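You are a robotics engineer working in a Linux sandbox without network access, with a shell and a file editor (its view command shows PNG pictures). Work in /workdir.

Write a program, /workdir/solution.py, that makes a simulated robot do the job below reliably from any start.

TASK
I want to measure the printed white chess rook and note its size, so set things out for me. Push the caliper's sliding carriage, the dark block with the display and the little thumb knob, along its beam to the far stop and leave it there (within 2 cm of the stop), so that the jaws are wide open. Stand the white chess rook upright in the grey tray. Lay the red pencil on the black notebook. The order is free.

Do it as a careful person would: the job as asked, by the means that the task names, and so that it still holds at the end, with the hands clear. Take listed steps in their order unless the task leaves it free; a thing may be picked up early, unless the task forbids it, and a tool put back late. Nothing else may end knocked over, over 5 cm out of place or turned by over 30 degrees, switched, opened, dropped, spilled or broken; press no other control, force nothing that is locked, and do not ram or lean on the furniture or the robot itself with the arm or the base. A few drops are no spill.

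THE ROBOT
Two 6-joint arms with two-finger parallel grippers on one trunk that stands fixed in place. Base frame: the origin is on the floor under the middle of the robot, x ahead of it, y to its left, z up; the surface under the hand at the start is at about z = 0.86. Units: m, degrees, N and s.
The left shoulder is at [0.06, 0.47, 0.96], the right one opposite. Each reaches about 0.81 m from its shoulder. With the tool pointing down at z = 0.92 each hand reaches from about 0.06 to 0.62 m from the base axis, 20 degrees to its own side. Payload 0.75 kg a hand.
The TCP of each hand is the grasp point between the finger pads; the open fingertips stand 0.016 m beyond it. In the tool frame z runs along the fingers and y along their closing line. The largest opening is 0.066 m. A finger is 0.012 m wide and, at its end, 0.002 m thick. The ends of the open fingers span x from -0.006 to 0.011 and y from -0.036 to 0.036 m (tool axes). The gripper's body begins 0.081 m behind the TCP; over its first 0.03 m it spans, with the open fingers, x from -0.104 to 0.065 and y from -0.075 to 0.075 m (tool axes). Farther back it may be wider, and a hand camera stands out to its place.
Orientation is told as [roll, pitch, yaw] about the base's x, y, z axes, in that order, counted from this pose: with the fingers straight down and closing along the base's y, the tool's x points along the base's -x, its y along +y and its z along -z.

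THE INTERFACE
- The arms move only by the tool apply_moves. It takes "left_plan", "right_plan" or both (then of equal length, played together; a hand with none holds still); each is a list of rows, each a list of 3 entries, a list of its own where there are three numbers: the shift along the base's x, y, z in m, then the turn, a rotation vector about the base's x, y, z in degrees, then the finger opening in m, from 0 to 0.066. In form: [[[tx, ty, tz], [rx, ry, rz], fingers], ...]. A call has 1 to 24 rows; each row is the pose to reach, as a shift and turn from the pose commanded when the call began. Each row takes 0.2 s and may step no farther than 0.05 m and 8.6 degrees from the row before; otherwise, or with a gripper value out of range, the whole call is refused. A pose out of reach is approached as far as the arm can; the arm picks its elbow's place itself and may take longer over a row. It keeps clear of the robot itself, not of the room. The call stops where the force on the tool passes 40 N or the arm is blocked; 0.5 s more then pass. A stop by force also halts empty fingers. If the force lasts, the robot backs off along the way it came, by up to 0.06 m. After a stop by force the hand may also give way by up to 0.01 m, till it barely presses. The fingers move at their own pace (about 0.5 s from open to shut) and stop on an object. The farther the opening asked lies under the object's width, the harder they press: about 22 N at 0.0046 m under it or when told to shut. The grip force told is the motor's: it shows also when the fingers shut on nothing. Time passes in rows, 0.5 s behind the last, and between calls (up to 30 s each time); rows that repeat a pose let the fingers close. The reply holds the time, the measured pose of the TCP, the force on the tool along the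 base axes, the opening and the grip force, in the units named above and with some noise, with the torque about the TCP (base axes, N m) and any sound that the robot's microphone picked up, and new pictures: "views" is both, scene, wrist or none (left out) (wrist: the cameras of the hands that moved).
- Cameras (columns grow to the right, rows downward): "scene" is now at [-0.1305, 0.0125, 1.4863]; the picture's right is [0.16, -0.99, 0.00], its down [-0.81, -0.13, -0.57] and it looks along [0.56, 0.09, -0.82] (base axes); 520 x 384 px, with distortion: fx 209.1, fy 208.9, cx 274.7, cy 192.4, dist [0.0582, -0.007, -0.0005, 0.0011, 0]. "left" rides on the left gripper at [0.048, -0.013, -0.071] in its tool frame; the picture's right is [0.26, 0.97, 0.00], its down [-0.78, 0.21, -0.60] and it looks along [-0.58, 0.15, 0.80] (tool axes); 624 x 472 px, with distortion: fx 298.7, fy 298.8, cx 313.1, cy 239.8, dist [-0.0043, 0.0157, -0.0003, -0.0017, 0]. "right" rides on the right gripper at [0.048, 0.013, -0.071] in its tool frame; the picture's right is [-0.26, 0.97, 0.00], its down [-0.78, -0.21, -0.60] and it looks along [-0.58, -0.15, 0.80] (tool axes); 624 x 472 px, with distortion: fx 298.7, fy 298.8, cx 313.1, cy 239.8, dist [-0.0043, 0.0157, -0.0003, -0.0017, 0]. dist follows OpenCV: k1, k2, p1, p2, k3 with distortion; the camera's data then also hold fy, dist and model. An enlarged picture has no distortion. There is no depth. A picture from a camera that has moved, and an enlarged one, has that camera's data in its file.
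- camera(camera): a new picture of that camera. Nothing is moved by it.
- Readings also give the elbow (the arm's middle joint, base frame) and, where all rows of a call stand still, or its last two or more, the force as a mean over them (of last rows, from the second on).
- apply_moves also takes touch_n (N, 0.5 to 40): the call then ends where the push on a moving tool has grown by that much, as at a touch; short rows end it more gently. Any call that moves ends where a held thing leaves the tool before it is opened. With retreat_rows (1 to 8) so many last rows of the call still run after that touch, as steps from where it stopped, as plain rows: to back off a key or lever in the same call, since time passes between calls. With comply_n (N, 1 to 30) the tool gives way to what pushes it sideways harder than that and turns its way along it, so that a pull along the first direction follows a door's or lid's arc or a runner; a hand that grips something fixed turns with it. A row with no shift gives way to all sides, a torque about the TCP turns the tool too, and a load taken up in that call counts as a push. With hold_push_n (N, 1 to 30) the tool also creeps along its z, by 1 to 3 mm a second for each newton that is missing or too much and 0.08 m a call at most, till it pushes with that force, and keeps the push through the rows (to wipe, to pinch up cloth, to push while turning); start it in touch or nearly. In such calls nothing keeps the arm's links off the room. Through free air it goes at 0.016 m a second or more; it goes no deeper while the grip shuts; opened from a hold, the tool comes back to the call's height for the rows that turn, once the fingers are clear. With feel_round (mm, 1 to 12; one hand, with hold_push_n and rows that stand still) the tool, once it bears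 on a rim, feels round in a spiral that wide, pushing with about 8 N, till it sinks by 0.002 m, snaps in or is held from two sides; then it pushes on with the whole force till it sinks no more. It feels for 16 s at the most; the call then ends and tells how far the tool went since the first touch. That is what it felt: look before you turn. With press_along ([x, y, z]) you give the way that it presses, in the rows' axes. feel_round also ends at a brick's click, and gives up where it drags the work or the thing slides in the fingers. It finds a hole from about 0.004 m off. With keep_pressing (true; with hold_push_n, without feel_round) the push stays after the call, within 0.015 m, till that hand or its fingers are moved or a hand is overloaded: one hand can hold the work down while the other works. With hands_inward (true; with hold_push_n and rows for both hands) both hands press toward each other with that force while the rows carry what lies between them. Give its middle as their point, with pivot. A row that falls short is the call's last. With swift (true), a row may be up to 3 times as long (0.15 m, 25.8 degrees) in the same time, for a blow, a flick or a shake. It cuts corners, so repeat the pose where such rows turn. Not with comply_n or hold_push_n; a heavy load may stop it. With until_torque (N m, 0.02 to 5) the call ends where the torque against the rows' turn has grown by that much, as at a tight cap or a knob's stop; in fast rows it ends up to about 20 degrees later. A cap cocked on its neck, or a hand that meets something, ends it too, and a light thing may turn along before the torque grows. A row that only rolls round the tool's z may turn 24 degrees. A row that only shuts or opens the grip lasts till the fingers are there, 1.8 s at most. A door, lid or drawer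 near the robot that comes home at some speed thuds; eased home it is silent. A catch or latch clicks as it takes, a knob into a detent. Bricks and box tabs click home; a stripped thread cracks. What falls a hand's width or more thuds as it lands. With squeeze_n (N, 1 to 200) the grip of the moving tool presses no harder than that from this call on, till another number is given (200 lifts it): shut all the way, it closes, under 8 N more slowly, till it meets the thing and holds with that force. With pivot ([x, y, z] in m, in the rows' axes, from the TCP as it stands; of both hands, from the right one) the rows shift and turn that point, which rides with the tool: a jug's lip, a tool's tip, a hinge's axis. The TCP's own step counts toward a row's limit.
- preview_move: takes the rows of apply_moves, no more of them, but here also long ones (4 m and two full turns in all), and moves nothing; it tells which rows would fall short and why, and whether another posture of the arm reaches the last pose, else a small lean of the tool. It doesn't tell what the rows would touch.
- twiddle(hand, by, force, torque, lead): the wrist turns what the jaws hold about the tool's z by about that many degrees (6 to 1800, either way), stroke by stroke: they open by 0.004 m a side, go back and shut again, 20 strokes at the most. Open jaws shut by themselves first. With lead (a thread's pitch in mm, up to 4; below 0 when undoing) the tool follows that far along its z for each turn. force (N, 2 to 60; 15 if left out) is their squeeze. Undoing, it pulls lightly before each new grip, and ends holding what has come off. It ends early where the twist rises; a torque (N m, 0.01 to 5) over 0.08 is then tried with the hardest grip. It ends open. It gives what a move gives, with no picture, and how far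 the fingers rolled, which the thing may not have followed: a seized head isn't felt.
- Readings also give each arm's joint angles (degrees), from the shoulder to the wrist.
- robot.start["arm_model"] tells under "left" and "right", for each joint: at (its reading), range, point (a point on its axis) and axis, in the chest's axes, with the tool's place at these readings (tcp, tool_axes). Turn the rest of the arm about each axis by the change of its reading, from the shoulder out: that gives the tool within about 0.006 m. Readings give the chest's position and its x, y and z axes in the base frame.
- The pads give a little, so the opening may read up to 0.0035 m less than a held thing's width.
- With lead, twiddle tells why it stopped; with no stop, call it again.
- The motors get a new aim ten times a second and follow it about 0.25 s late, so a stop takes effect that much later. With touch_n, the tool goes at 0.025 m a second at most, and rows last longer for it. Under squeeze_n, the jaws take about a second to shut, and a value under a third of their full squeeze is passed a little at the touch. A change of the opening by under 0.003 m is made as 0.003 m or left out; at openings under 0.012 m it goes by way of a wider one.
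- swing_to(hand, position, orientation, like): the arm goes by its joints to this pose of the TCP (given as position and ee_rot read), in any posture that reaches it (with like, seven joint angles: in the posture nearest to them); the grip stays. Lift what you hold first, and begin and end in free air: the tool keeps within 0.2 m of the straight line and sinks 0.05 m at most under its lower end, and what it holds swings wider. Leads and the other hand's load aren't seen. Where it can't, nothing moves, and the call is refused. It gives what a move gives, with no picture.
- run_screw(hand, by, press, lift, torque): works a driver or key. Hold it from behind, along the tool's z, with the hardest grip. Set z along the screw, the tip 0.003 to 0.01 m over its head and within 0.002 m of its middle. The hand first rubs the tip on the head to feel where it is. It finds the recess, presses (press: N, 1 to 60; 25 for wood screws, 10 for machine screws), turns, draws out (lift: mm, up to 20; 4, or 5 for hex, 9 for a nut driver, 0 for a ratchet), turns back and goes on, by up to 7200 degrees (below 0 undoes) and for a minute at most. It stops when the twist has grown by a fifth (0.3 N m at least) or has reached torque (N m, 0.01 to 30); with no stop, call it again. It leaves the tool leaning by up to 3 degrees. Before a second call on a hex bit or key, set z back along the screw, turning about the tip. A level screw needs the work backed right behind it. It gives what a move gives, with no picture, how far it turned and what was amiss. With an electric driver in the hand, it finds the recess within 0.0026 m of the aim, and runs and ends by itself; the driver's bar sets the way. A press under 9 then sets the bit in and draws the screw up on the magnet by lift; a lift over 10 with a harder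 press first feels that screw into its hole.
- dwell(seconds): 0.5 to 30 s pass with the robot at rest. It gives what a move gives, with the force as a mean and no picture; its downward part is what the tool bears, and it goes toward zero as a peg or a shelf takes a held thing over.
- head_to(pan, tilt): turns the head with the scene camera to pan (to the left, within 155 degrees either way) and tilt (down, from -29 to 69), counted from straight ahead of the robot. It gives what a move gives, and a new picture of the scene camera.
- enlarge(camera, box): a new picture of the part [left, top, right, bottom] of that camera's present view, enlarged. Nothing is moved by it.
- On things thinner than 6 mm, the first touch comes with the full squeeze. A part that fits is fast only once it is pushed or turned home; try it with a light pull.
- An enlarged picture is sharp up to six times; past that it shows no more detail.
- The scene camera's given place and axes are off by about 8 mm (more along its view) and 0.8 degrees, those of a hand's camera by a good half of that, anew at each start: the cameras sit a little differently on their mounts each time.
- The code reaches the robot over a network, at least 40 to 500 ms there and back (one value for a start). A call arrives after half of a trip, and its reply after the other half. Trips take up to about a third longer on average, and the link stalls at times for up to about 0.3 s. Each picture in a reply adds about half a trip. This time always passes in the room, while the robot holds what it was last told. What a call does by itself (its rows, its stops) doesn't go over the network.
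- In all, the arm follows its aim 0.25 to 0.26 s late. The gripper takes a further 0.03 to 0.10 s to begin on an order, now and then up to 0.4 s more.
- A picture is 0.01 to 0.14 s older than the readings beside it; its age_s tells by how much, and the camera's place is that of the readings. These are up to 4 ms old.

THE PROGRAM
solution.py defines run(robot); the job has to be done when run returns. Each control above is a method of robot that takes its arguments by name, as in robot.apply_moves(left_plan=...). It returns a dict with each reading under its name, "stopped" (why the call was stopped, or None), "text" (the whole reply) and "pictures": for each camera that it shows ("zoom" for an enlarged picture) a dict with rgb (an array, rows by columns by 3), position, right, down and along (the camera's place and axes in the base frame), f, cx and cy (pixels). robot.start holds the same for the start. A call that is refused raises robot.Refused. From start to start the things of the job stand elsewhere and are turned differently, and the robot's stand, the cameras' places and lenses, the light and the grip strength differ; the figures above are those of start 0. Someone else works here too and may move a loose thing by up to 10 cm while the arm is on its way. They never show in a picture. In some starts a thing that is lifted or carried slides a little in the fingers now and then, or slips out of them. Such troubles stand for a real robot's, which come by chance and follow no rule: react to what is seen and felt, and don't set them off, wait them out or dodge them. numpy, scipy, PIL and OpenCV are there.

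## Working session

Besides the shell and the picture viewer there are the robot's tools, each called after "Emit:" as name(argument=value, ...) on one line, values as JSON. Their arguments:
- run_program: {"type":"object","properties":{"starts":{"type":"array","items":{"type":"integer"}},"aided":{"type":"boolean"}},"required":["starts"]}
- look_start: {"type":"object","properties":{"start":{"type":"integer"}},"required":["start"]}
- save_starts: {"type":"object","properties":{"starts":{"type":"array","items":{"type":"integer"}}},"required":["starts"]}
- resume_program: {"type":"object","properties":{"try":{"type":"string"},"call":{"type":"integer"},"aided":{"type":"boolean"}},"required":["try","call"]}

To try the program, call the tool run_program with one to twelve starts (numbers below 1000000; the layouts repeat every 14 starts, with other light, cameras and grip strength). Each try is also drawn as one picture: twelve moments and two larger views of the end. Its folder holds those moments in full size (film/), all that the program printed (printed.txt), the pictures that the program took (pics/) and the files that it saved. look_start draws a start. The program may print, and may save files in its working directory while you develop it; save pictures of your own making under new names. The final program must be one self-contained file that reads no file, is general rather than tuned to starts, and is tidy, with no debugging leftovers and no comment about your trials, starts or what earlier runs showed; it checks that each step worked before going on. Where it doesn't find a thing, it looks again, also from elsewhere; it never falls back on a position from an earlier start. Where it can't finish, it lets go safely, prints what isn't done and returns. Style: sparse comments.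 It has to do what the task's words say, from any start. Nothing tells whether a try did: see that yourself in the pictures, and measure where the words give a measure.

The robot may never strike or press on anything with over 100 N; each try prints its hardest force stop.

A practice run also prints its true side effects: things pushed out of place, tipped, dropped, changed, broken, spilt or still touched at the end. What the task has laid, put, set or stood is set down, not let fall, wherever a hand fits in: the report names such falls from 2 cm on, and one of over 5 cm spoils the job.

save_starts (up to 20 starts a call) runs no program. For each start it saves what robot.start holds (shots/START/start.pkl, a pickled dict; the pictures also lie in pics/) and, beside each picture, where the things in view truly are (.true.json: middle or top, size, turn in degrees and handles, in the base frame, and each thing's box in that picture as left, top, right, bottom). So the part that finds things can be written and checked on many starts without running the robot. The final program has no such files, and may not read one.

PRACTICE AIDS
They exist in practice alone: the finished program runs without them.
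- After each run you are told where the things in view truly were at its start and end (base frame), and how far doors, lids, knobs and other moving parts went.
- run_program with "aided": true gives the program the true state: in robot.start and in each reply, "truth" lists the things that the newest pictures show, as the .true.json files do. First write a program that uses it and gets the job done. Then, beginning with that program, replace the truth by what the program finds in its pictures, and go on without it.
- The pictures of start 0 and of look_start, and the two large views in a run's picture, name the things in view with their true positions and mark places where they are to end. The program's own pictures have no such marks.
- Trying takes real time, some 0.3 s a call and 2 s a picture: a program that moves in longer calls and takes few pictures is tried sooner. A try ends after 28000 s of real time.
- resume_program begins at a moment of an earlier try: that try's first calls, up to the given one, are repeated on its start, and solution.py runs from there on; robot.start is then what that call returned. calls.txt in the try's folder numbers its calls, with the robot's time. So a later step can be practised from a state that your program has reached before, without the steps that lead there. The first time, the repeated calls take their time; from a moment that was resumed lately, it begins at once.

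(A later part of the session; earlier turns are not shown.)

View /workdir/v/scenes0.png

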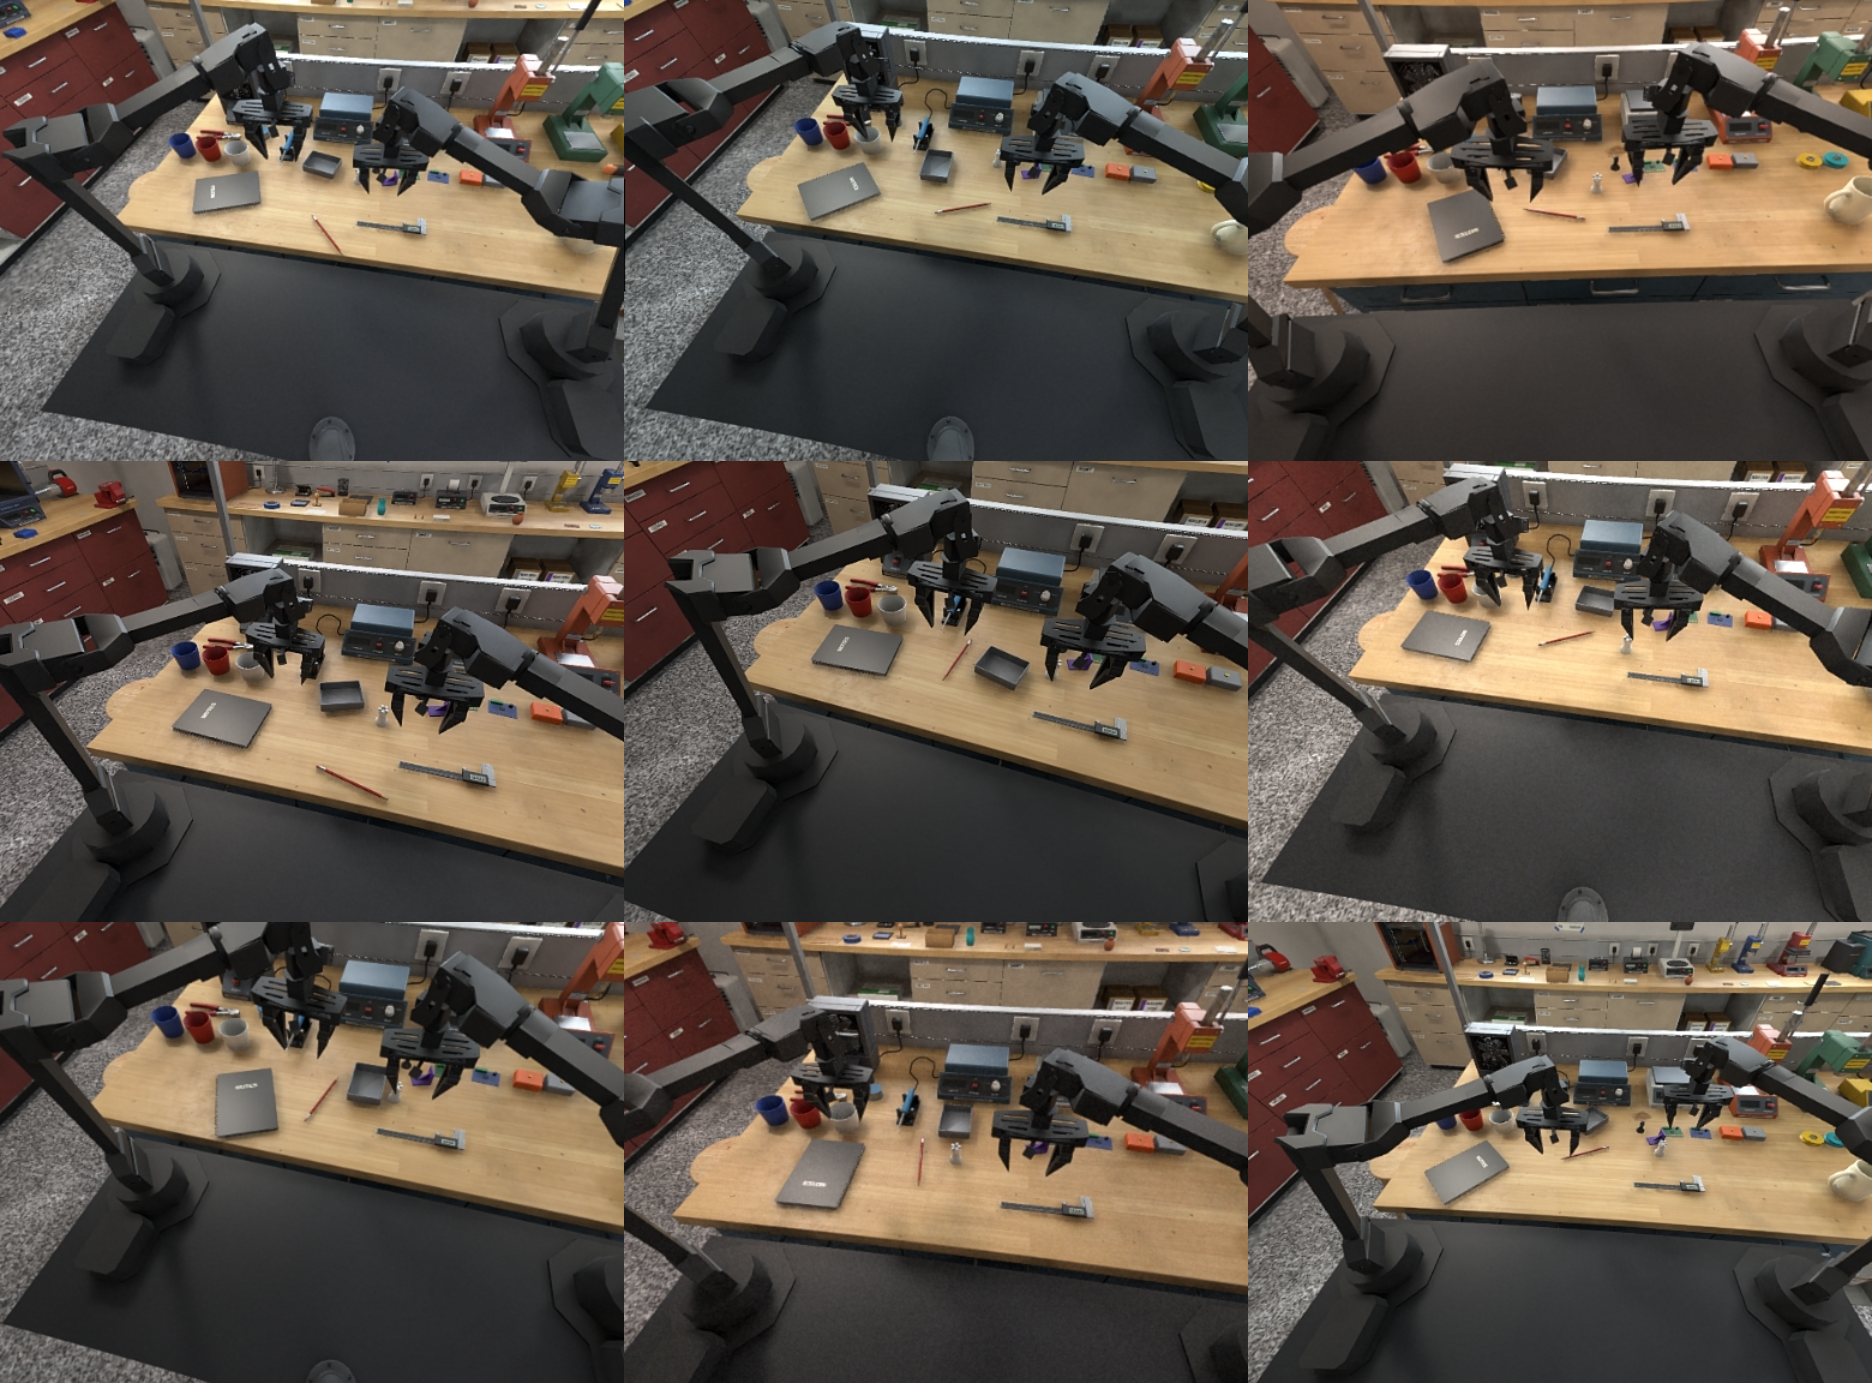

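View /workdir/v/scenes1.png

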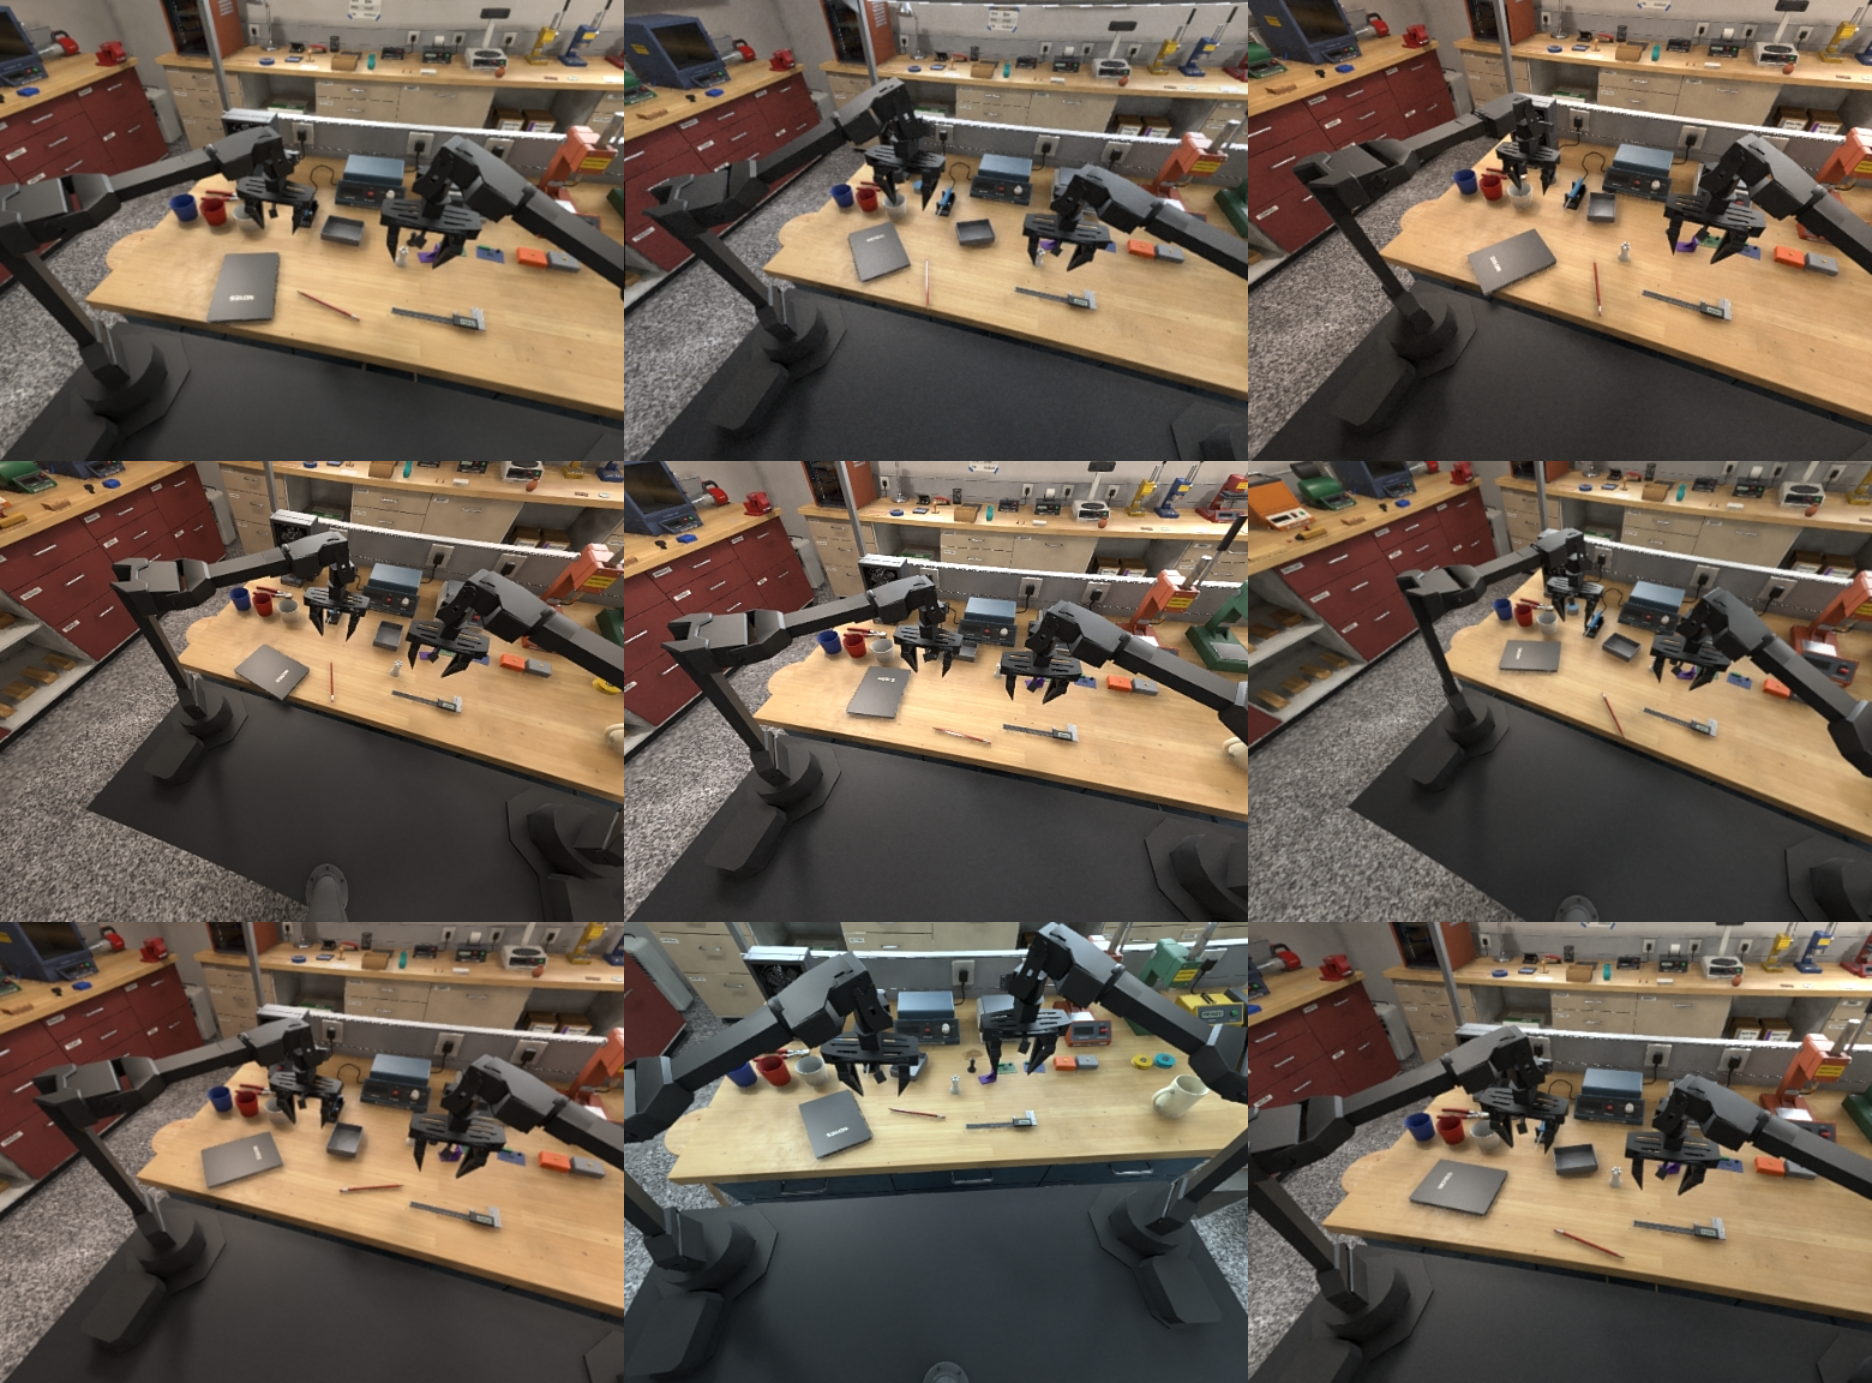

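```bash
cd /workdir; grep -vE 'caliper|rook|pencil|notebook|parts tray|bearing' layouts.txt | cut -c1-90 | head -120
```

```text
== 0 [0.2959, 0.194, 1.1231] [0.2865, -0.0436, 1.0585] [9.3, 55.5] [-0.1305  0.0125  1.486
    corner bracket [0.515, -0.08, 0.88] [0.05, 0.036, 0.04] 106.0 0    
    chess pawn [0.565, -0.035, 0.882] [0.03, 0.03, 0.045] -55.0 0    
    tinned lamp board [0.565, -0.15, 0.866] [0.07, 0.05, 0.013] -86.0 0    
    pasted sensor board [0.565, -0.25, 0.866] [0.07, 0.05, 0.013] -96.0 0    
    soldering iron [0.591, 0.3, 0.899] [0.018, 0.188, 0.018] -90.0 0    
    soldering iron rest [0.625, 0.3, 0.883] [0.05, 0.12, 0.046] -90.0 0    
    kit cup [0.545, 0.47, 0.888] [0.084, 0.084, 0.055] 90.0 0    
== 1 [0.3845, 0.2937, 1.0596] [0.2778, -0.0827, 1.0591] [10.3, 57.7] [-0.1334  0.0133  1.4
    kit cup [0.545, 0.42, 0.888] [0.084, 0.084, 0.055] 90.0 0    
    soldering iron [0.591, 0.25, 0.899] [0.018, 0.188, 0.018] -90.0 0    
    soldering iron rest [0.625, 0.25, 0.883] [0.05, 0.12, 0.046] -90.0 0    
    corner bracket [0.515, -0.13, 0.88] [0.05, 0.036, 0.04] 106.0 0    
    nut cup [0.545, 0.53, 0.89] [0.076, 0.076, 0.06] 90.0 0    
    chess pawn [0.565, -0.085, 0.882] [0.03, 0.03, 0.045] -55.0 0    
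    tinned lamp board [0.565, -0.2, 0.866] [0.07, 0.05, 0.013] -86.0 0    
    solder reel [0.695, 0.38, 0.874] [0.056, 0.056, 0.028] 90.0 0    
== 2 [0.2678, 0.1127, 1.0962] [0.3151, -0.1624, 1.0873] [-1.1, 51.9] [-0.1253 -0.0016  1.4
    corner bracket [0.565, -0.18, 0.88] [0.05, 0.036, 0.04] 106.0 0    
    chess pawn [0.615, -0.135, 0.882] [0.03, 0.03, 0.045] -55.0 0    
    tinned lamp board [0.615, -0.25, 0.866] [0.07, 0.05, 0.013] -86.0 0    
    pasted sensor board [0.615, -0.35, 0.866] [0.07, 0.05, 0.013] -96.0 0    
== 3 [0.3524, 0.2258, 1.0594] [0.2843, -0.0559, 1.0576] [12.8, 44.5] [-0.12    0.0197  1.5
    corner bracket [0.515, -0.13, 0.88] [0.05, 0.036, 0.04] 106.0 0    
    soldering iron [0.591, 0.25, 0.899] [0.018, 0.188, 0.018] -90.0 0    
    kit cup [0.545, 0.42, 0.888] [0.084, 0.084, 0.055] 90.0 0    
    soldering iron rest [0.625, 0.25, 0.883] [0.05, 0.12, 0.046] -90.0 0    
    chess pawn [0.565, -0.085, 0.882] [0.03, 0.03, 0.045] -55.0 0    
    tinned lamp board [0.565, -0.2, 0.866] [0.07, 0.05, 0.013] -86.0 0    
    nut cup [0.545, 0.53, 0.89] [0.076, 0.076, 0.06] 90.0 0    
    hand tool drawer [0.394, 0.435, 0.715] None None  [[0.198, 0.435, 0.75]] [-1.0, 0.0, 0
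== 4 [0.3145, 0.1635, 1.0903] [0.2799, -0.0759, 1.0582] [17.5, 52.2] [-0.1295  0.0243  1.4
    corner bracket [0.515, -0.13, 0.88] [0.05, 0.036, 0.04] 106.0 0    
    chess pawn [0.565, -0.085, 0.882] [0.03, 0.03, 0.045] -55.0 0    
    tinned lamp board [0.565, -0.2, 0.866] [0.07, 0.05, 0.013] -86.0 0    
    soldering iron [0.591, 0.25, 0.899] [0.018, 0.188, 0.018] -90.0 0    
    soldering iron rest [0.625, 0.25, 0.883] [0.05, 0.12, 0.046] -90.0 0    
    kit cup [0.545, 0.42, 0.888] [0.084, 0.084, 0.055] 90.0 0    
    pasted sensor board [0.565, -0.3, 0.866] [0.07, 0.05, 0.013] -96.0 0    
== 5 [0.3417, 0.241, 1.0596] [0.2847, -0.0546, 1.0576] [9.6, 58.0] [-0.1335  0.0124  1.483
    corner bracket [0.515, -0.13, 0.88] [0.05, 0.036, 0.04] 106.0 0    
    kit cup [0.545, 0.42, 0.888] [0.084, 0.084, 0.055] 90.0 0    
    soldering iron [0.591, 0.25, 0.899] [0.018, 0.188, 0.018] -90.0 0    
    chess pawn [0.565, -0.085, 0.882] [0.03, 0.03, 0.045] -55.0 0    
    soldering iron rest [0.625, 0.25, 0.883] [0.05, 0.12, 0.046] -90.0 0    
    tinned lamp board [0.565, -0.2, 0.866] [0.07, 0.05, 0.013] -86.0 0    
    nut cup [0.545, 0.53, 0.89] [0.076, 0.076, 0.06] 90.0 0    
    hand tool drawer [0.394, 0.435, 0.715] None None  [[0.198, 0.435, 0.75]] [-1.0, 0.0, 0
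== 6 [0.3065, 0.178, 1.1004] [0.2869, -0.042, 1.0578] [14.4, 59.2] [-0.1364  0.0181  1.481
    corner bracket [0.515, -0.08, 0.88] [0.05, 0.036, 0.04] 106.0 0    
    chess pawn [0.565, -0.035, 0.882] [0.03, 0.03, 0.045] -55.0 0    
    tinned lamp board [0.565, -0.15, 0.866] [0.07, 0.05, 0.013] -86.0 0    
    soldering iron [0.591, 0.3, 0.899] [0.018, 0.188, 0.018] -90.0 0    
    pasted sensor board [0.565, -0.25, 0.866] [0.07, 0.05, 0.013] -96.0 0    
    soldering iron rest [0.625, 0.3, 0.883] [0.05, 0.12, 0.046] -90.0 0    
    kit cup [0.545, 0.47, 0.888] [0.084, 0.084, 0.055] 90.0 0    
== 7 [0.3774, 0.3142, 1.0598] [0.2796, -0.0782, 1.0583] [7.7, 46.8] [-0.119   0.012   1.49
    kit cup [0.545, 0.42, 0.888] [0.084, 0.084, 0.055] 90.0 0    
    soldering iron [0.591, 0.25, 0.899] [0.018, 0.188, 0.018] -90.0 0    
    corner bracket [0.515, -0.13, 0.88] [0.05, 0.036, 0.04] 106.0 0    
    soldering iron rest [0.625, 0.25, 0.883] [0.05, 0.12, 0.046] -90.0 0    
    nut cup [0.545, 0.53, 0.89] [0.076, 0.076, 0.06] 90.0 0    
    chess pawn [0.565, -0.085, 0.882] [0.03, 0.03, 0.045] -55.0 0    
    hand tool drawer [0.394, 0.435, 0.715] None None  [[0.198, 0.435, 0.75]] [-1.0, 0.0, 0
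    solder reel [0.695, 0.38, 0.874] [0.056, 0.056, 0.028] 90.0 0    
== 8 [0.2773, 0.0856, 1.0587] [0.388, -0.243, 1.0594] [4.8, 49.3] [-0.1228  0.007   1.4951
    corner bracket [0.515, -0.23, 0.88] [0.05, 0.036, 0.04] 106.0 0    
    chess pawn [0.565, -0.185, 0.882] [0.03, 0.03, 0.045] -55.0 0    
    tinned lamp board [0.565, -0.3, 0.866] [0.07, 0.05, 0.013] -86.0 0    
    pasted sensor board [0.565, -0.4, 0.866] [0.07, 0.05, 0.013] -96.0 0    
    orange case lid [0.565, -0.5, 0.871] [0.064, 0.052, 0.022] -96.0 0    
    reflow plate power switch [0.712, -0.367, 0.913] None None  [[0.708, -0.367, 0.915]] [
    soldering station heat dial [0.722, -0.106, 0.913] None None  [[0.721, -0.106, 0.915]]
    soldering iron [0.591, 0.15, 0.899] [0.018, 0.188, 0.018] -90.0 0    
== 9 [0.3475, 0.2331, 1.0602] [0.2837, -0.0607, 1.0967] [11.6, 43.5] [-0.1188  0.0182  1.5
    soldering iron [0.591, 0.25, 0.899] [0.018, 0.188, 0.018] -90.0 0    
    kit cup [0.545, 0.42, 0.888] [0.084, 0.084, 0.055] 90.0 0    
    soldering iron rest [0.625, 0.25, 0.883] [0.05, 0.12, 0.046] -90.0 0    
    corner bracket [0.515, -0.13, 0.88] [0.05, 0.036, 0.04] 106.0 0    
    chess pawn [0.565, -0.085, 0.882] [0.03, 0.03, 0.045] -55.0 0    
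    nut cup [0.545, 0.53, 0.89] [0.076, 0.076, 0.06] 90.0 0    
    tinned lamp board [0.565, -0.2, 0.866] [0.07, 0.05, 0.013] -86.0 0    
    hand tool drawer [0.394, 0.435, 0.715] None None  [[0.198, 0.435, 0.75]] [-1.0, 0.0, 0
== 10 [0.2794, 0.2171, 1.1587] [0.2758, -0.0886, 1.0589] [15.3, 44.1] [-0.1206  0.0237  1.
    corner bracket [0.515, -0.13, 0.88] [0.05, 0.036, 0.04] 106.0 0    
    chess pawn [0.565, -0.085, 0.882] [0.03, 0.03, 0.045] -55.0 0    
    tinned lamp board [0.565, -0.2, 0.866] [0.07, 0.05, 0.013] -86.0 0    
    pasted sensor board [0.565, -0.3, 0.866] [0.07, 0.05, 0.013] -96.0 0    
    kit cup [0.545, 0.42, 0.888] [0.084, 0.084, 0.055] 90.0 0    
    soldering iron [0.591, 0.25, 0.899] [0.018, 0.188, 0.018] -90.0 0    
== 11 [0.4041, 0.3407, 1.0591] [0.2852, -0.0519, 1.0865] [18.9, 45.1] [-0.1231  0.0287  1.
    kit cup [0.545, 0.47, 0.888] [0.084, 0.084, 0.055] 90.0 0    
    soldering iron [0.591, 0.3, 0.899] [0.018, 0.188, 0.018] -90.0 0    
    soldering iron rest [0.625, 0.3, 0.883] [0.05, 0.12, 0.046] -90.0 0    
    corner bracket [0.515, -0.08, 0.88] [0.05, 0.036, 0.04] 106.0 0    
    nut cup [0.545, 0.58, 0.89] [0.076, 0.076, 0.06] 90.0 0    
    chess pawn [0.565, -0.035, 0.882] [0.03, 0.03, 0.045] -55.0 0    
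    solder reel [0.695, 0.43, 0.874] [0.056, 0.056, 0.028] 90.0 0    
    hand tool drawer [0.394, 0.485, 0.715] None None  [[0.198, 0.485, 0.75]] [-1.0, 0.0, 0
    tinned lamp board [0.565, -0.15, 0.866] [0.07, 0.05, 0.013] -86.0 0    
== 12 [0.3174, 0.1568, 1.0586] [0.2753, -0.0908, 1.0584] [19.6, 57.4] [-0.1361  0.0252  1.
    corner bracket [0.515, -0.13, 0.88] [0.05, 0.036, 0.04] 106.0 0    
    chess pawn [0.565, -0.085, 0.882] [0.03, 0.03, 0.045] -55.0 0    
    soldering iron [0.591, 0.25, 0.899] [0.018, 0.188, 0.018] -90.0 0    
    tinned lamp board [0.565, -0.2, 0.866] [0.07, 0.05, 0.013] -86.0 0    
    soldering iron rest [0.625, 0.25, 0.883] [0.05, 0.12, 0.046] -90.0 0    
    kit cup [0.545, 0.42, 0.888] [0.084, 0.084, 0.055] 90.0 0    
    pasted sensor board [0.565, -0.3, 0.866] [0.07, 0.05, 0.013] -96.0 0    
    soldering station power switch [0.716, 0.058, 0.913] None None  [[0.713, 0.058, 0.915]
== 13 [0.3133, 0.1666, 1.0592] [0.279, -0.0787, 1.0589] [11.6, 48.6] [-0.1235  0.0171  1.4
    corner bracket [0.515, -0.13, 0.88] [0.05, 0.036, 0.04] 106.0 0    
    chess pawn [0.565, -0.085, 0.882] [0.03, 0.03, 0.045] -55.0 0    
    soldering iron [0.591, 0.25, 0.899] [0.018, 0.188, 0.018] -90.0 0    
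    soldering iron rest [0.625, 0.25, 0.883] [0.05, 0.12, 0.046] -90.0 0    
    tinned lamp board [0.565, -0.2, 0.866] [0.07, 0.05, 0.013] -86.0 0    
    kit cup [0.545, 0.42, 0.888] [0.084, 0.084, 0.055] 90.0 0    
    pasted sensor board [0.565, -0.3, 0.866] [0.07, 0.05, 0.013] -96.0 0    
    soldering station power switch [0.716, 0.058, 0.913] None None  [[0.713, 0.058, 0.915]
== 14 [0.4068, 0.2818, 1.0591] [0.288, -0.0343, 1.0587] [24.4, 53.1] [-0.1339  0.0332  1.4
== 15 [0.3474, 0.2331, 1.0594] [0.2834, -0.0632, 1.0585] [16.0, 46.1] [-0.1227  0.0242  1.
```

```bash
cd /workdir; mkdir -p dev; cat > solution.py <<'EOF'
import numpy as np, pickle, cv2
from scipy.spatial.transform import Rotation as Rot
R0=np.diag([-1.,1,-1])
LOG=[]
def pose(r,h):
    return np.array(r[h+'_position']), Rot.from_euler('xyz',r[h+'_ee_rot'],degrees=True).as_matrix()@R0
def proj(p,X):
    d=np.array(X)-p['position']
    z=d@p['along']
    return np.array([p['cx']+p['f']*(d@p['right'])/z,p['cy']+p['f']*(d@p['down'])/z])
def run(robot):
    st={'r':robot.start}
    def rec(r,tag):
        LOG.append((tag,r)); st['r']=r
        print('##',tag); print(r['text'])
        return r
    def go(h,p,R=None,g=0.066,views='none',**kw):
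        p0,Rc=pose(st['r'],h)
        d=np.array(p)-p0
        rv=np.zeros(3) if R is None else Rot.from_matrix(R@Rc.T).as_rotvec(degrees=True)
        n=int(max(1,np.ceil(np.linalg.norm(d)/0.03),np.ceil(np.linalg.norm(rv)/7)))
        rows=[[list(d*(i+1)/n),list(rv*(i+1)/n),g] for i in range(n)]
        rows+= [rows[-1]]*2
        return rec(robot.apply_moves(**{h+'_plan':rows},views=views,**kw),f'go {h} {p}')
    T={t['name']:t for t in robot.start['truth']}
    go('left',[0.25,0.55,1.15],R0)
    go('right',[0.25,-0.5,1.15],R0)
    r=rec(robot.head_to(pan=5,tilt=50),'head')
    p=r['pictures']['scene']
    for t in r['truth']:
        if t['name'] in('caliper','chess rook','pencil','notebook','parts tray') and 'centre' in t:
            u=proj(p,t['centre'])
            rec(robot.enlarge(camera='scene',box=[int(u[0]-43),int(u[1]-32),int(u[0]+43),int(u[1]+32)]),'zoom '+t['name'])
    c=np.array(T['caliper slider']['centre'])
    go('right',c+[0,0,0.2],R0,views='both')
    go('right',c+[0,0,0.1],R0,views='both')
    go('right',c+[0,0,0.05],R0,views='both')
    go('right',c+[0,0,0.05],R0,g=0,views='both')
    go('right',c+[0,0.03,0.1],R0,g=0.03,views='both')
    pickle.dump(LOG,open('log.pkl','wb'))
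EOF
```

```text
(no output)
```

Emit:
run_program(starts=[0], aided=true)

```text
start 0: the program crashed; ended at 11 s after 6 calls; force stops 0; side effects: none; picture: runs/002_start0/film.png
truly, at the start (base frame, m): caliper slider middle [0.323, -0.159, 0.868], slid to 0.0 (shut 0.0, open 0.12); chess rook middle [0.501, 0.023, 0.884], turned 158.0 degrees; parts tray top [0.553, 0.16, 0.864], turned 76.0 degrees; pencil middle [0.265, 0.093, 0.864], turned -137.0 degrees; notebook middle [0.377, 0.451, 0.866], turned 22.0 degrees; caliper middle [0.34, -0.095, 0.862], turned 90.0 degrees; corner bracket middle [0.515, -0.08, 0.88], turned 106.0 degrees; chess pawn middle [0.565, -0.035, 0.882], turned -55.0 degrees; tinned lamp board middle [0.565, -0.15, 0.866], turned -86.0 degrees; bearing drawer middle [0.394, -0.005, 0.715], slid to 0.0 (shut 0.0, open 0.336); parts tray middle [0.553, 0.16, 0.874], turned 76.0 degrees; pasted sensor board middle [0.565, -0.25, 0.866], turned -96.0 degrees; soldering iron middle [0.591, 0.3, 0.899], turned -90.0 degrees; soldering iron rest middle [0.625, 0.3, 0.883], turned -90.0 degrees; kit cup middle [0.545, 0.47, 0.888], turned 90.0 degrees
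truly, at the end (base frame, m): caliper slider middle [0.323, -0.159, 0.868], slid to 0.0 (shut 0.0, open 0.12); chess rook middle [0.501, 0.023, 0.884], turned 158.0 degrees; parts tray top [0.553, 0.16, 0.864], turned 76.0 degrees; pencil middle [0.265, 0.093, 0.864], turned -137.0 degrees; notebook middle [0.377, 0.451, 0.866], turned 22.0 degrees; mug middle [0.35, -0.582, 0.907], turned 90.0 degrees; nut cup middle [0.545, 0.58, 0.89], turned 90.0 degrees; kit cup middle [0.545, 0.47, 0.888], turned 90.0 degrees; screw cup middle [0.545, 0.68, 0.89], turned 90.0 degrees; grey case lid middle [0.565, -0.425, 0.871], turned -95.0 degrees; yellow idler wheel middle [0.555, -0.61, 0.868], turned -80.0 degrees
truly, parts that move: caliper slider slides from 0 (shut) to 120 (open) mm: 0 at the start, 0 to 0 on the way, 0 at the end; bearing drawer slides from 0 (shut) to 336 (open) mm: 0 at the start, 0 to 0 on the way, 0 at the end
]
## go right [0.25, -0.5, 1.15]
clock: 7.9
left_position: [0.2487, 0.5497, 1.1522]
left_ee_rot: [-1.0, -0.1, 0.0]
left_ft_force: [-5.0, -3.8, -7.8]
left_mean force: [-4.8, -3.54, -7.53]
left_wrist_torque: [0.18, -0.24, 0.04]
left_grip_width: 0.0661
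left_grip_force: 0.1
left_joint angles: [-23.8, -26.1, 0.0, 97.4, 1.0, 109.0, -23.5]
left_elbow: [-0.0121, 0.4379, 1.256]
right_position: [0.2515, -0.5013, 1.1538]
right_ee_rot: [1.2, 0.6, 0.0]
right_ft_force: [0.3, 1.6, -7.4]
right_mean force: [0.24, 0.57, -7.75]
right_wrist_torque: [-0.14, -0.38, -0.06]
right_grip_width: 0.0661
right_grip_force: 0.1
right_joint angles: [-10.4, -27.5, 0.0, 98.1, 1.2, 110.3, -10.0]
right_elbow: [-0.025, -0.454, 1.254]
right joints allow a turn about the tool's z of: [180.0, -160.0]
chest position: [0.0001, 0.0001, 0.96]
chest axes: [[1.0, 0.0, 0.0], [0.0, 1.0, 0.0], [0.0, 0.0, 1.0]]
head pan, tilt: [9.3, 55.5]
## head
clock: 9.2
left_position: [0.2488, 0.5497, 1.1523]
left_ee_rot: [-1.0, -0.2, 0.1]
left_ft_force: [-4.5, -2.5, -6.7]
left_wrist_torque: [0.19, -0.21, 0.05]
left_grip_width: 0.0661
left_grip_force: 0.0
left_joint angles: [-23.8, -26.1, 0.0, 97.3, 1.0, 109.0, -23.5]
left_elbow: [-0.0121, 0.4379, 1.256]
right_position: [0.2515, -0.5013, 1.1541]
right_ee_rot: [1.2, 0.5, 0.0]
right_ft_force: [0.2, 1.2, -6.8]
right_wrist_torque: [-0.17, -0.36, -0.02]
right_grip_width: 0.0661
right_grip_force: 0.0
right_joint angles: [-10.4, -27.6, 0.0, 98.0, 1.2, 110.3, -10.0]
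right_elbow: [-0.025, -0.454, 1.254]
chest position: [0.0001, 0.0001, 0.96]
chest axes: [[1.0, 0.0, 0.0], [0.0, 1.0, 0.0], [0.0, 0.0, 1.0]]
head pan, tilt: [4.9, 50.0]
## zoom chess rook
6.04 times; it has an f, cx and cy of its own
## zoom pencil
6.04 times; it has an f, cx and cy of its own
## zoom notebook
6.04 times; it has an f, cx and cy of its own
Traceback (most recent call last):
  File "solution.py", line 35, in run
    go('right',c+[0,0,0.2],R0,views='both')
    ~~^^^^^^^^^^^^^^^^^^^^^^^^^^^^^^^^^^^^^
  File "solution.py", line 18, in go
    p0,Rc=pose(st['r'],h)
          ~~~~^^^^^^^^^^^
  File "solution.py", line 6, in pose
    return np.array(r[h+'_position']), Rot.from_euler('xyz',r[h+'_ee_rot'],degrees=True).as_matrix()@R0
                    ~^^^^^^^^^^^^^^^
KeyError: 'right_position'
```

```bash
cd /workdir; ls runs/002_start0 runs/002_start0/pics; cat runs/002_start0/calls.txt; head -c 2500 runs/002_start0/printed.txt; python3 - <<'EOF'
s=open('solution.py').read()
s=s.replace("LOG.append((tag,r)); st['r']=r","LOG.append((tag,r))\n        if 'left_position' in r: st['r']=r")
s=s.replace("for t in r['truth']:","for t in T.values():")
open('solution.py','w').write(s)
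EOF
```

```text
runs/002_start0:
calls.txt
film
film.png
pics
printed.txt
solution.py

runs/002_start0/pics:
000_left.json
000_left.png
000_right.json
000_right.png
000_scene.json
000_scene.png
004_scene.json
004_scene.png
005_zoom.json
005_zoom.png
006_zoom.json
006_zoom.png
007_zoom.json
007_zoom.png
1 3.5 s apply_moves
2 7.9 s apply_moves
3 9.2 s head_to
4 9.7 s enlarge
5 10.1 s enlarge
6 10.5 s enlarge
## go left [0.25, 0.55, 1.15]
clock: 3.5
left_position: [0.2483, 0.5497, 1.1514]
left_ee_rot: [-1.0, 0.0, 0.0]
left_ft_force: [-6.6, -5.2, -11.8]
left_mean force: [-7.15, -3.57, -11.73]
left_wrist_torque: [0.23, -0.31, 0.1]
left_grip_width: 0.0661
left_grip_force: 0.1
left_joint angles: [-23.8, -26.1, 0.0, 97.6, 0.9, 108.9, -23.5]
left_elbow: [-0.0121, 0.4379, 1.256]
right_position: [0.2868, -0.0438, 1.0587]
right_ee_rot: [-0.6, 0.2, 0.0]
right_ft_force: [-1.7, -3.7, -2.0]
right_mean force: [-1.66, -3.95, -2.38]
right_wrist_torque: [0.19, -0.05, -0.01]
right_grip_width: 0.0661
right_grip_force: 0.1
right_joint angles: [62.0, 27.5, 0.0, 51.0, 0.0, 102.2, 61.9]
right_elbow: [0.1499, -0.3011, 1.1992]
left joints allow a turn about the tool's z of: [150.0, -190.0]
chest position: [0.0001, 0.0001, 0.96]
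chest axes: [[1.0, 0.0, 0.0], [0.0, 1.0, 0.0], [0.0, 0.0, 1.0]]
head pan, tilt: [9.3, 55.5]
## go right [0.25, -0.5, 1.15]
clock: 7.9
left_position: [0.2487, 0.5497, 1.1522]
left_ee_rot: [-1.0, -0.1, 0.0]
left_ft_force: [-5.0, -3.8, -7.8]
left_mean force: [-4.8, -3.54, -7.53]
left_wrist_torque: [0.18, -0.24, 0.04]
left_grip_width: 0.0661
left_grip_force: 0.1
left_joint angles: [-23.8, -26.1, 0.0, 97.4, 1.0, 109.0, -23.5]
left_elbow: [-0.0121, 0.4379, 1.256]
right_position: [0.2515, -0.5013, 1.1538]
right_ee_rot: [1.2, 0.6, 0.0]
right_ft_force: [0.3, 1.6, -7.4]
right_mean force: [0.24, 0.57, -7.75]
right_wrist_torque: [-0.14, -0.38, -0.06]
right_grip_width: 0.0661
right_grip_force: 0.1
right_joint angles: [-10.4, -27.5, 0.0, 98.1, 1.2, 110.3, -10.0]
right_elbow: [-0.025, -0.454, 1.254]
right joints allow a turn about the tool's z of: [180.0, -160.0]
chest position: [0.0001, 0.0001, 0.96]
chest axes: [[1.0, 0.0, 0.0], [0.0, 1.0, 0.0], [0.0, 0.0, 1.0]]
head pan, tilt: [9.3, 55.5]
## head
clock: 9.2
left_position: [0.2488, 0.5497, 1.1523]
left_ee_rot: [-1.0, -0.2, 0.1]
left_ft_force: [-4.5, -2.5, -6.7]
left_wrist_torque: [0.19, -0.21, 0.05]
left_grip_width: 0.0661
left_grip_force: 0.0
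left_joint angles: [-23.8, -26.1, 0.0, 97.3, 1.0, 109.0, -23.5]
left_elbow: [-0.0121, 0.4379, 1.256]
right_position: [0.2515, -0.5013, 1.1541]
right_ee_rot: [1.2, 0.5, 0.0]
right_ft_force: [0.2, 1.2, -6.8]
right_wrist_torque: [-0.17, -0.36, -0.02]
right_grip_width: 0.0661
right_grip_force: 0.0
right_joint angles: [-10.4, -27.6, 0.0, 98.0, 1.2, 110.3, -10.0]
right_elbow: [-0.025, -0.454, 1.254]
chest position: [0.0001, 0.0001, 0.96]
chest axes: [[1.0, 0.0, 0.0], [0.0, 1.0, 0.0], [0.0, 0
```

Emit:
run_program(starts=[0], aided=true)

```text
start 0: the program ran to its end; ended at 23 s after 13 calls; force stops 0; side effects: none; picture: runs/003_start0/film.png
truly, at the start (base frame, m): caliper slider middle [0.323, -0.159, 0.868], slid to 0.0 (shut 0.0, open 0.12); chess rook middle [0.501, 0.023, 0.884], turned 158.0 degrees; parts tray top [0.553, 0.16, 0.864], turned 76.0 degrees; pencil middle [0.265, 0.093, 0.864], turned -137.0 degrees; notebook middle [0.377, 0.451, 0.866], turned 22.0 degrees; caliper middle [0.34, -0.095, 0.862], turned 90.0 degrees; corner bracket middle [0.515, -0.08, 0.88], turned 106.0 degrees; chess pawn middle [0.565, -0.035, 0.882], turned -55.0 degrees; tinned lamp board middle [0.565, -0.15, 0.866], turned -86.0 degrees; bearing drawer middle [0.394, -0.005, 0.715], slid to 0.0 (shut 0.0, open 0.336); parts tray middle [0.553, 0.16, 0.874], turned 76.0 degrees; pasted sensor board middle [0.565, -0.25, 0.866], turned -96.0 degrees; soldering iron middle [0.591, 0.3, 0.899], turned -90.0 degrees; soldering iron rest middle [0.625, 0.3, 0.883], turned -90.0 degrees; kit cup middle [0.545, 0.47, 0.888], turned 90.0 degrees
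truly, at the end (base frame, m): caliper slider middle [0.323, -0.159, 0.868], slid to 0.0 (shut 0.0, open 0.12); chess rook middle [0.501, 0.023, 0.884], turned 158.0 degrees; parts tray top [0.553, 0.16, 0.864], turned 76.0 degrees; pencil middle [0.265, 0.093, 0.864], turned -137.0 degrees; notebook middle [0.377, 0.451, 0.866], turned 22.0 degrees; caliper middle [0.34, -0.095, 0.862], turned 90.0 degrees; corner bracket middle [0.515, -0.08, 0.88], turned 106.0 degrees; tinned lamp board middle [0.565, -0.15, 0.866], turned -86.0 degrees; chess pawn middle [0.565, -0.035, 0.882], turned -55.0 degrees; bearing drawer middle [0.394, -0.005, 0.715], slid to 0.0 (shut 0.0, open 0.336); pasted sensor board middle [0.565, -0.25, 0.866], turned -96.0 degrees; orange case lid middle [0.565, -0.35, 0.871], turned -96.0 degrees; parts tray middle [0.553, 0.16, 0.874], turned 76.0 degrees; grey case lid middle [0.565, -0.425, 0.871], turned -95.0 degrees; reflow plate power switch middle [0.712, -0.216, 0.913], turned to -0.0 degrees (shut 0.0, open 44.0); nut cup middle [0.545, 0.58, 0.89], turned 90.0 degrees
truly, parts that move: caliper slider slides from 0 (shut) to 120 (open) mm: 0 at the start, 0 to 0 on the way, 0 at the end; bearing drawer slides from 0 (shut) to 336 (open) mm: 0 at the start, 0 to 0 on the way, 0 at the end; reflow plate power switch turns from 0 (shut) to 44 (open) degrees: -0 at the start, -0 to -0 on the way, -0 at the end; pulley drawer slides from 0 (shut) to 336 (open) mm: 0 at the start, 0 to 0 on the way, 0 at the end
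_wrist_torque: [0.14, -0.1, 0.05]
left_grip_width: 0.0661
left_grip_force: 0.1
left_joint angles: [-23.9, -26.0, 0.0, 97.1, 1.0, 109.2, -23.5]
left_elbow: [-0.011, 0.438, 1.2559]
right_position: [0.3231, -0.1589, 0.9179]
right_ee_rot: [0.1, 0.2, 0.0]
right_ft_force: [-0.5, 2.0, 6.6]
right_mean force: [0.29, 1.45, 6.0]
right_wrist_torque: [-0.34, 0.26, 0.04]
right_grip_width: 0.0661
right_grip_force: 0.1
right_joint angles: [49.7, 14.4, 0.0, 98.9, 0.3, 66.9, 49.5]
right_elbow: [0.1452, -0.369, 1.2361]
right joints allow a turn about the tool's z of: [120.0, -220.0]
chest position: [0.0001, 0.0001, 0.96]
chest axes: [[1.0, 0.0, 0.0], [0.0, 1.0, 0.0], [0.0, 0.0, 1.0]]
head pan, tilt: [5.1, 50.1]
## go right [ 0.323 -0.159  0.918]
clock: 20.9
left_position: [0.2488, 0.5502, 1.1535]
left_ee_rot: [-1.0, -0.2, 0.1]
left_ft_force: [-2.5, -2.4, -1.6]
left_mean force: [-2.4, -1.63, -2.54]
left_wrist_torque: [0.07, -0.11, 0.03]
left_grip_width: 0.0661
left_grip_force: 0.1
left_joint angles: [-23.9, -26.0, 0.0, 97.1, 1.0, 109.2, -23.5]
left_elbow: [-0.011, 0.438, 1.2559]
right_position: [0.3234, -0.16, 0.9168]
right_ee_rot: [-0.2, 0.1, 0.0]
right_ft_force: [1.2, 1.6, 5.2]
right_mean force: [1.95, 1.06, 5.6]
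right_wrist_torque: [-0.23, 0.31, -0.02]
right_grip_width: 0.0
right_grip_force: 17.1
right_joint angles: [49.7, 14.4, 0.0, 99.0, 0.0, 66.8, 49.6]
right_elbow: [0.1463, -0.369, 1.2361]
right joints allow a turn about the tool's z of: [120.0, -220.0]
chest position: [0.0001, 0.0001, 0.96]
chest axes: [[1.0, 0.0, 0.0], [0.0, 1.0, 0.0], [0.0, 0.0, 1.0]]
head pan, tilt: [5.1, 50.1]
## go right [ 0.323 -0.129  0.968]
clock: 22.7
left_position: [0.2488, 0.5502, 1.1535]
left_ee_rot: [-1.0, -0.2, 0.1]
left_ft_force: [-3.3, -1.3, -2.5]
left_mean force: [-2.45, -1.48, -2.57]
left_wrist_torque: [0.07, -0.1, 0.07]
left_grip_width: 0.0661
left_grip_force: 0.2
left_joint angles: [-23.9, -26.0, 0.0, 97.1, 1.0, 109.2, -23.5]
left_elbow: [-0.011, 0.438, 1.2559]
right_position: [0.3229, -0.1316, 0.965]
right_ee_rot: [-0.2, 0.1, 0.0]
right_ft_force: [-9.0, -12.8, -4.4]
right_mean force: [-8.79, -12.28, -2.74]
right_wrist_torque: [0.3, -0.23, 0.01]
right_grip_width: 0.0301
right_grip_force: 0.0
right_joint angles: [52.2, 15.4, 0.0, 87.8, 0.0, 77.0, 52.1]
right_elbow: [0.1441, -0.362, 1.2331]
right joints allow a turn about the tool's z of: [120.0, -220.0]
chest position: [0.0001, 0.0001, 0.96]
chest axes: [[1.0, 0.0, 0.0], [0.0, 1.0, 0.0], [0.0, 0.0, 1.0]]
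head pan, tilt: [5.1, 50.1]
```

```bash
cd /workdir; ls runs/003_start0 runs/003_start0/pics | tr '\n' ' '; cat > dev/mont.py <<'EOF'
import sys,cv2,numpy as np
def mont(out,files,cols=3,w=624):
    ims=[cv2.imread(f) if isinstance(f,str) else f for f in files]
    h=int(w*472/624)
    ims=[cv2.resize(i,(w,h),interpolation=cv2.INTER_AREA if i.shape[1]>w else cv2.INTER_CUBIC) for i in ims]
    for i,f in zip(ims,files):
        if isinstance(f,str): cv2.putText(i,'/'.join(f.split('/')[-3:]).replace('pics/','').replace('.png',''),(4,14),0,0.45,(0,255,255),1)
    while len(ims)%cols: ims.append(np.zeros_like(ims[0]))
    cv2.imwrite(out,np.vstack([np.hstack(ims[r:r+cols]) for r in range(0,len(ims),cols)]))
if __name__=='__main__':
    mont(sys.argv[1],sys.argv[4:],int(sys.argv[2]),int(sys.argv[3]))
EOF
python3 dev/mont.py v/a.png 3 520 runs/003_start0/pics/004_scene.png runs/003_start0/pics/*zoom.png; python3 dev/mont.py v/b.png 2 624 runs/003_start0/pics/01[0-9]_right.png; cat runs/003_start0/pics/005_zoom.json
```

```text
runs/003_start0: calls.txt film film.png log.pkl pics printed.txt solution.py  runs/003_start0/pics: 000_left.json 000_left.png 000_right.json 000_right.png 000_scene.json 000_scene.png 004_scene.json 004_scene.png 005_zoom.json 005_zoom.png 006_zoom.json 006_zoom.png 007_zoom.json 007_zoom.png 008_zoom.json 008_zoom.png 009_zoom.json 009_zoom.png 010_right.json 010_right.png 010_scene.json 010_scene.png 011_right.json 011_right.png 011_scene.json 011_scene.png 012_right.json 012_right.png 012_scene.json 012_scene.png 013_right.json 013_right.png 013_scene.json 013_scene.png 014_right.json 014_right.png 014_scene.json 014_scene.png {"position": [-0.1236, 0.0074, 1.494], "right": [0.0885, -0.9961, 0.0], "down": [-0.7636, -0.0679, -0.6421], "along": [0.6395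, 0.0569, -0.7667], "f": 1262.4, "cx": 204.5, "cy": 321.2, "age_s": 0.031}
```

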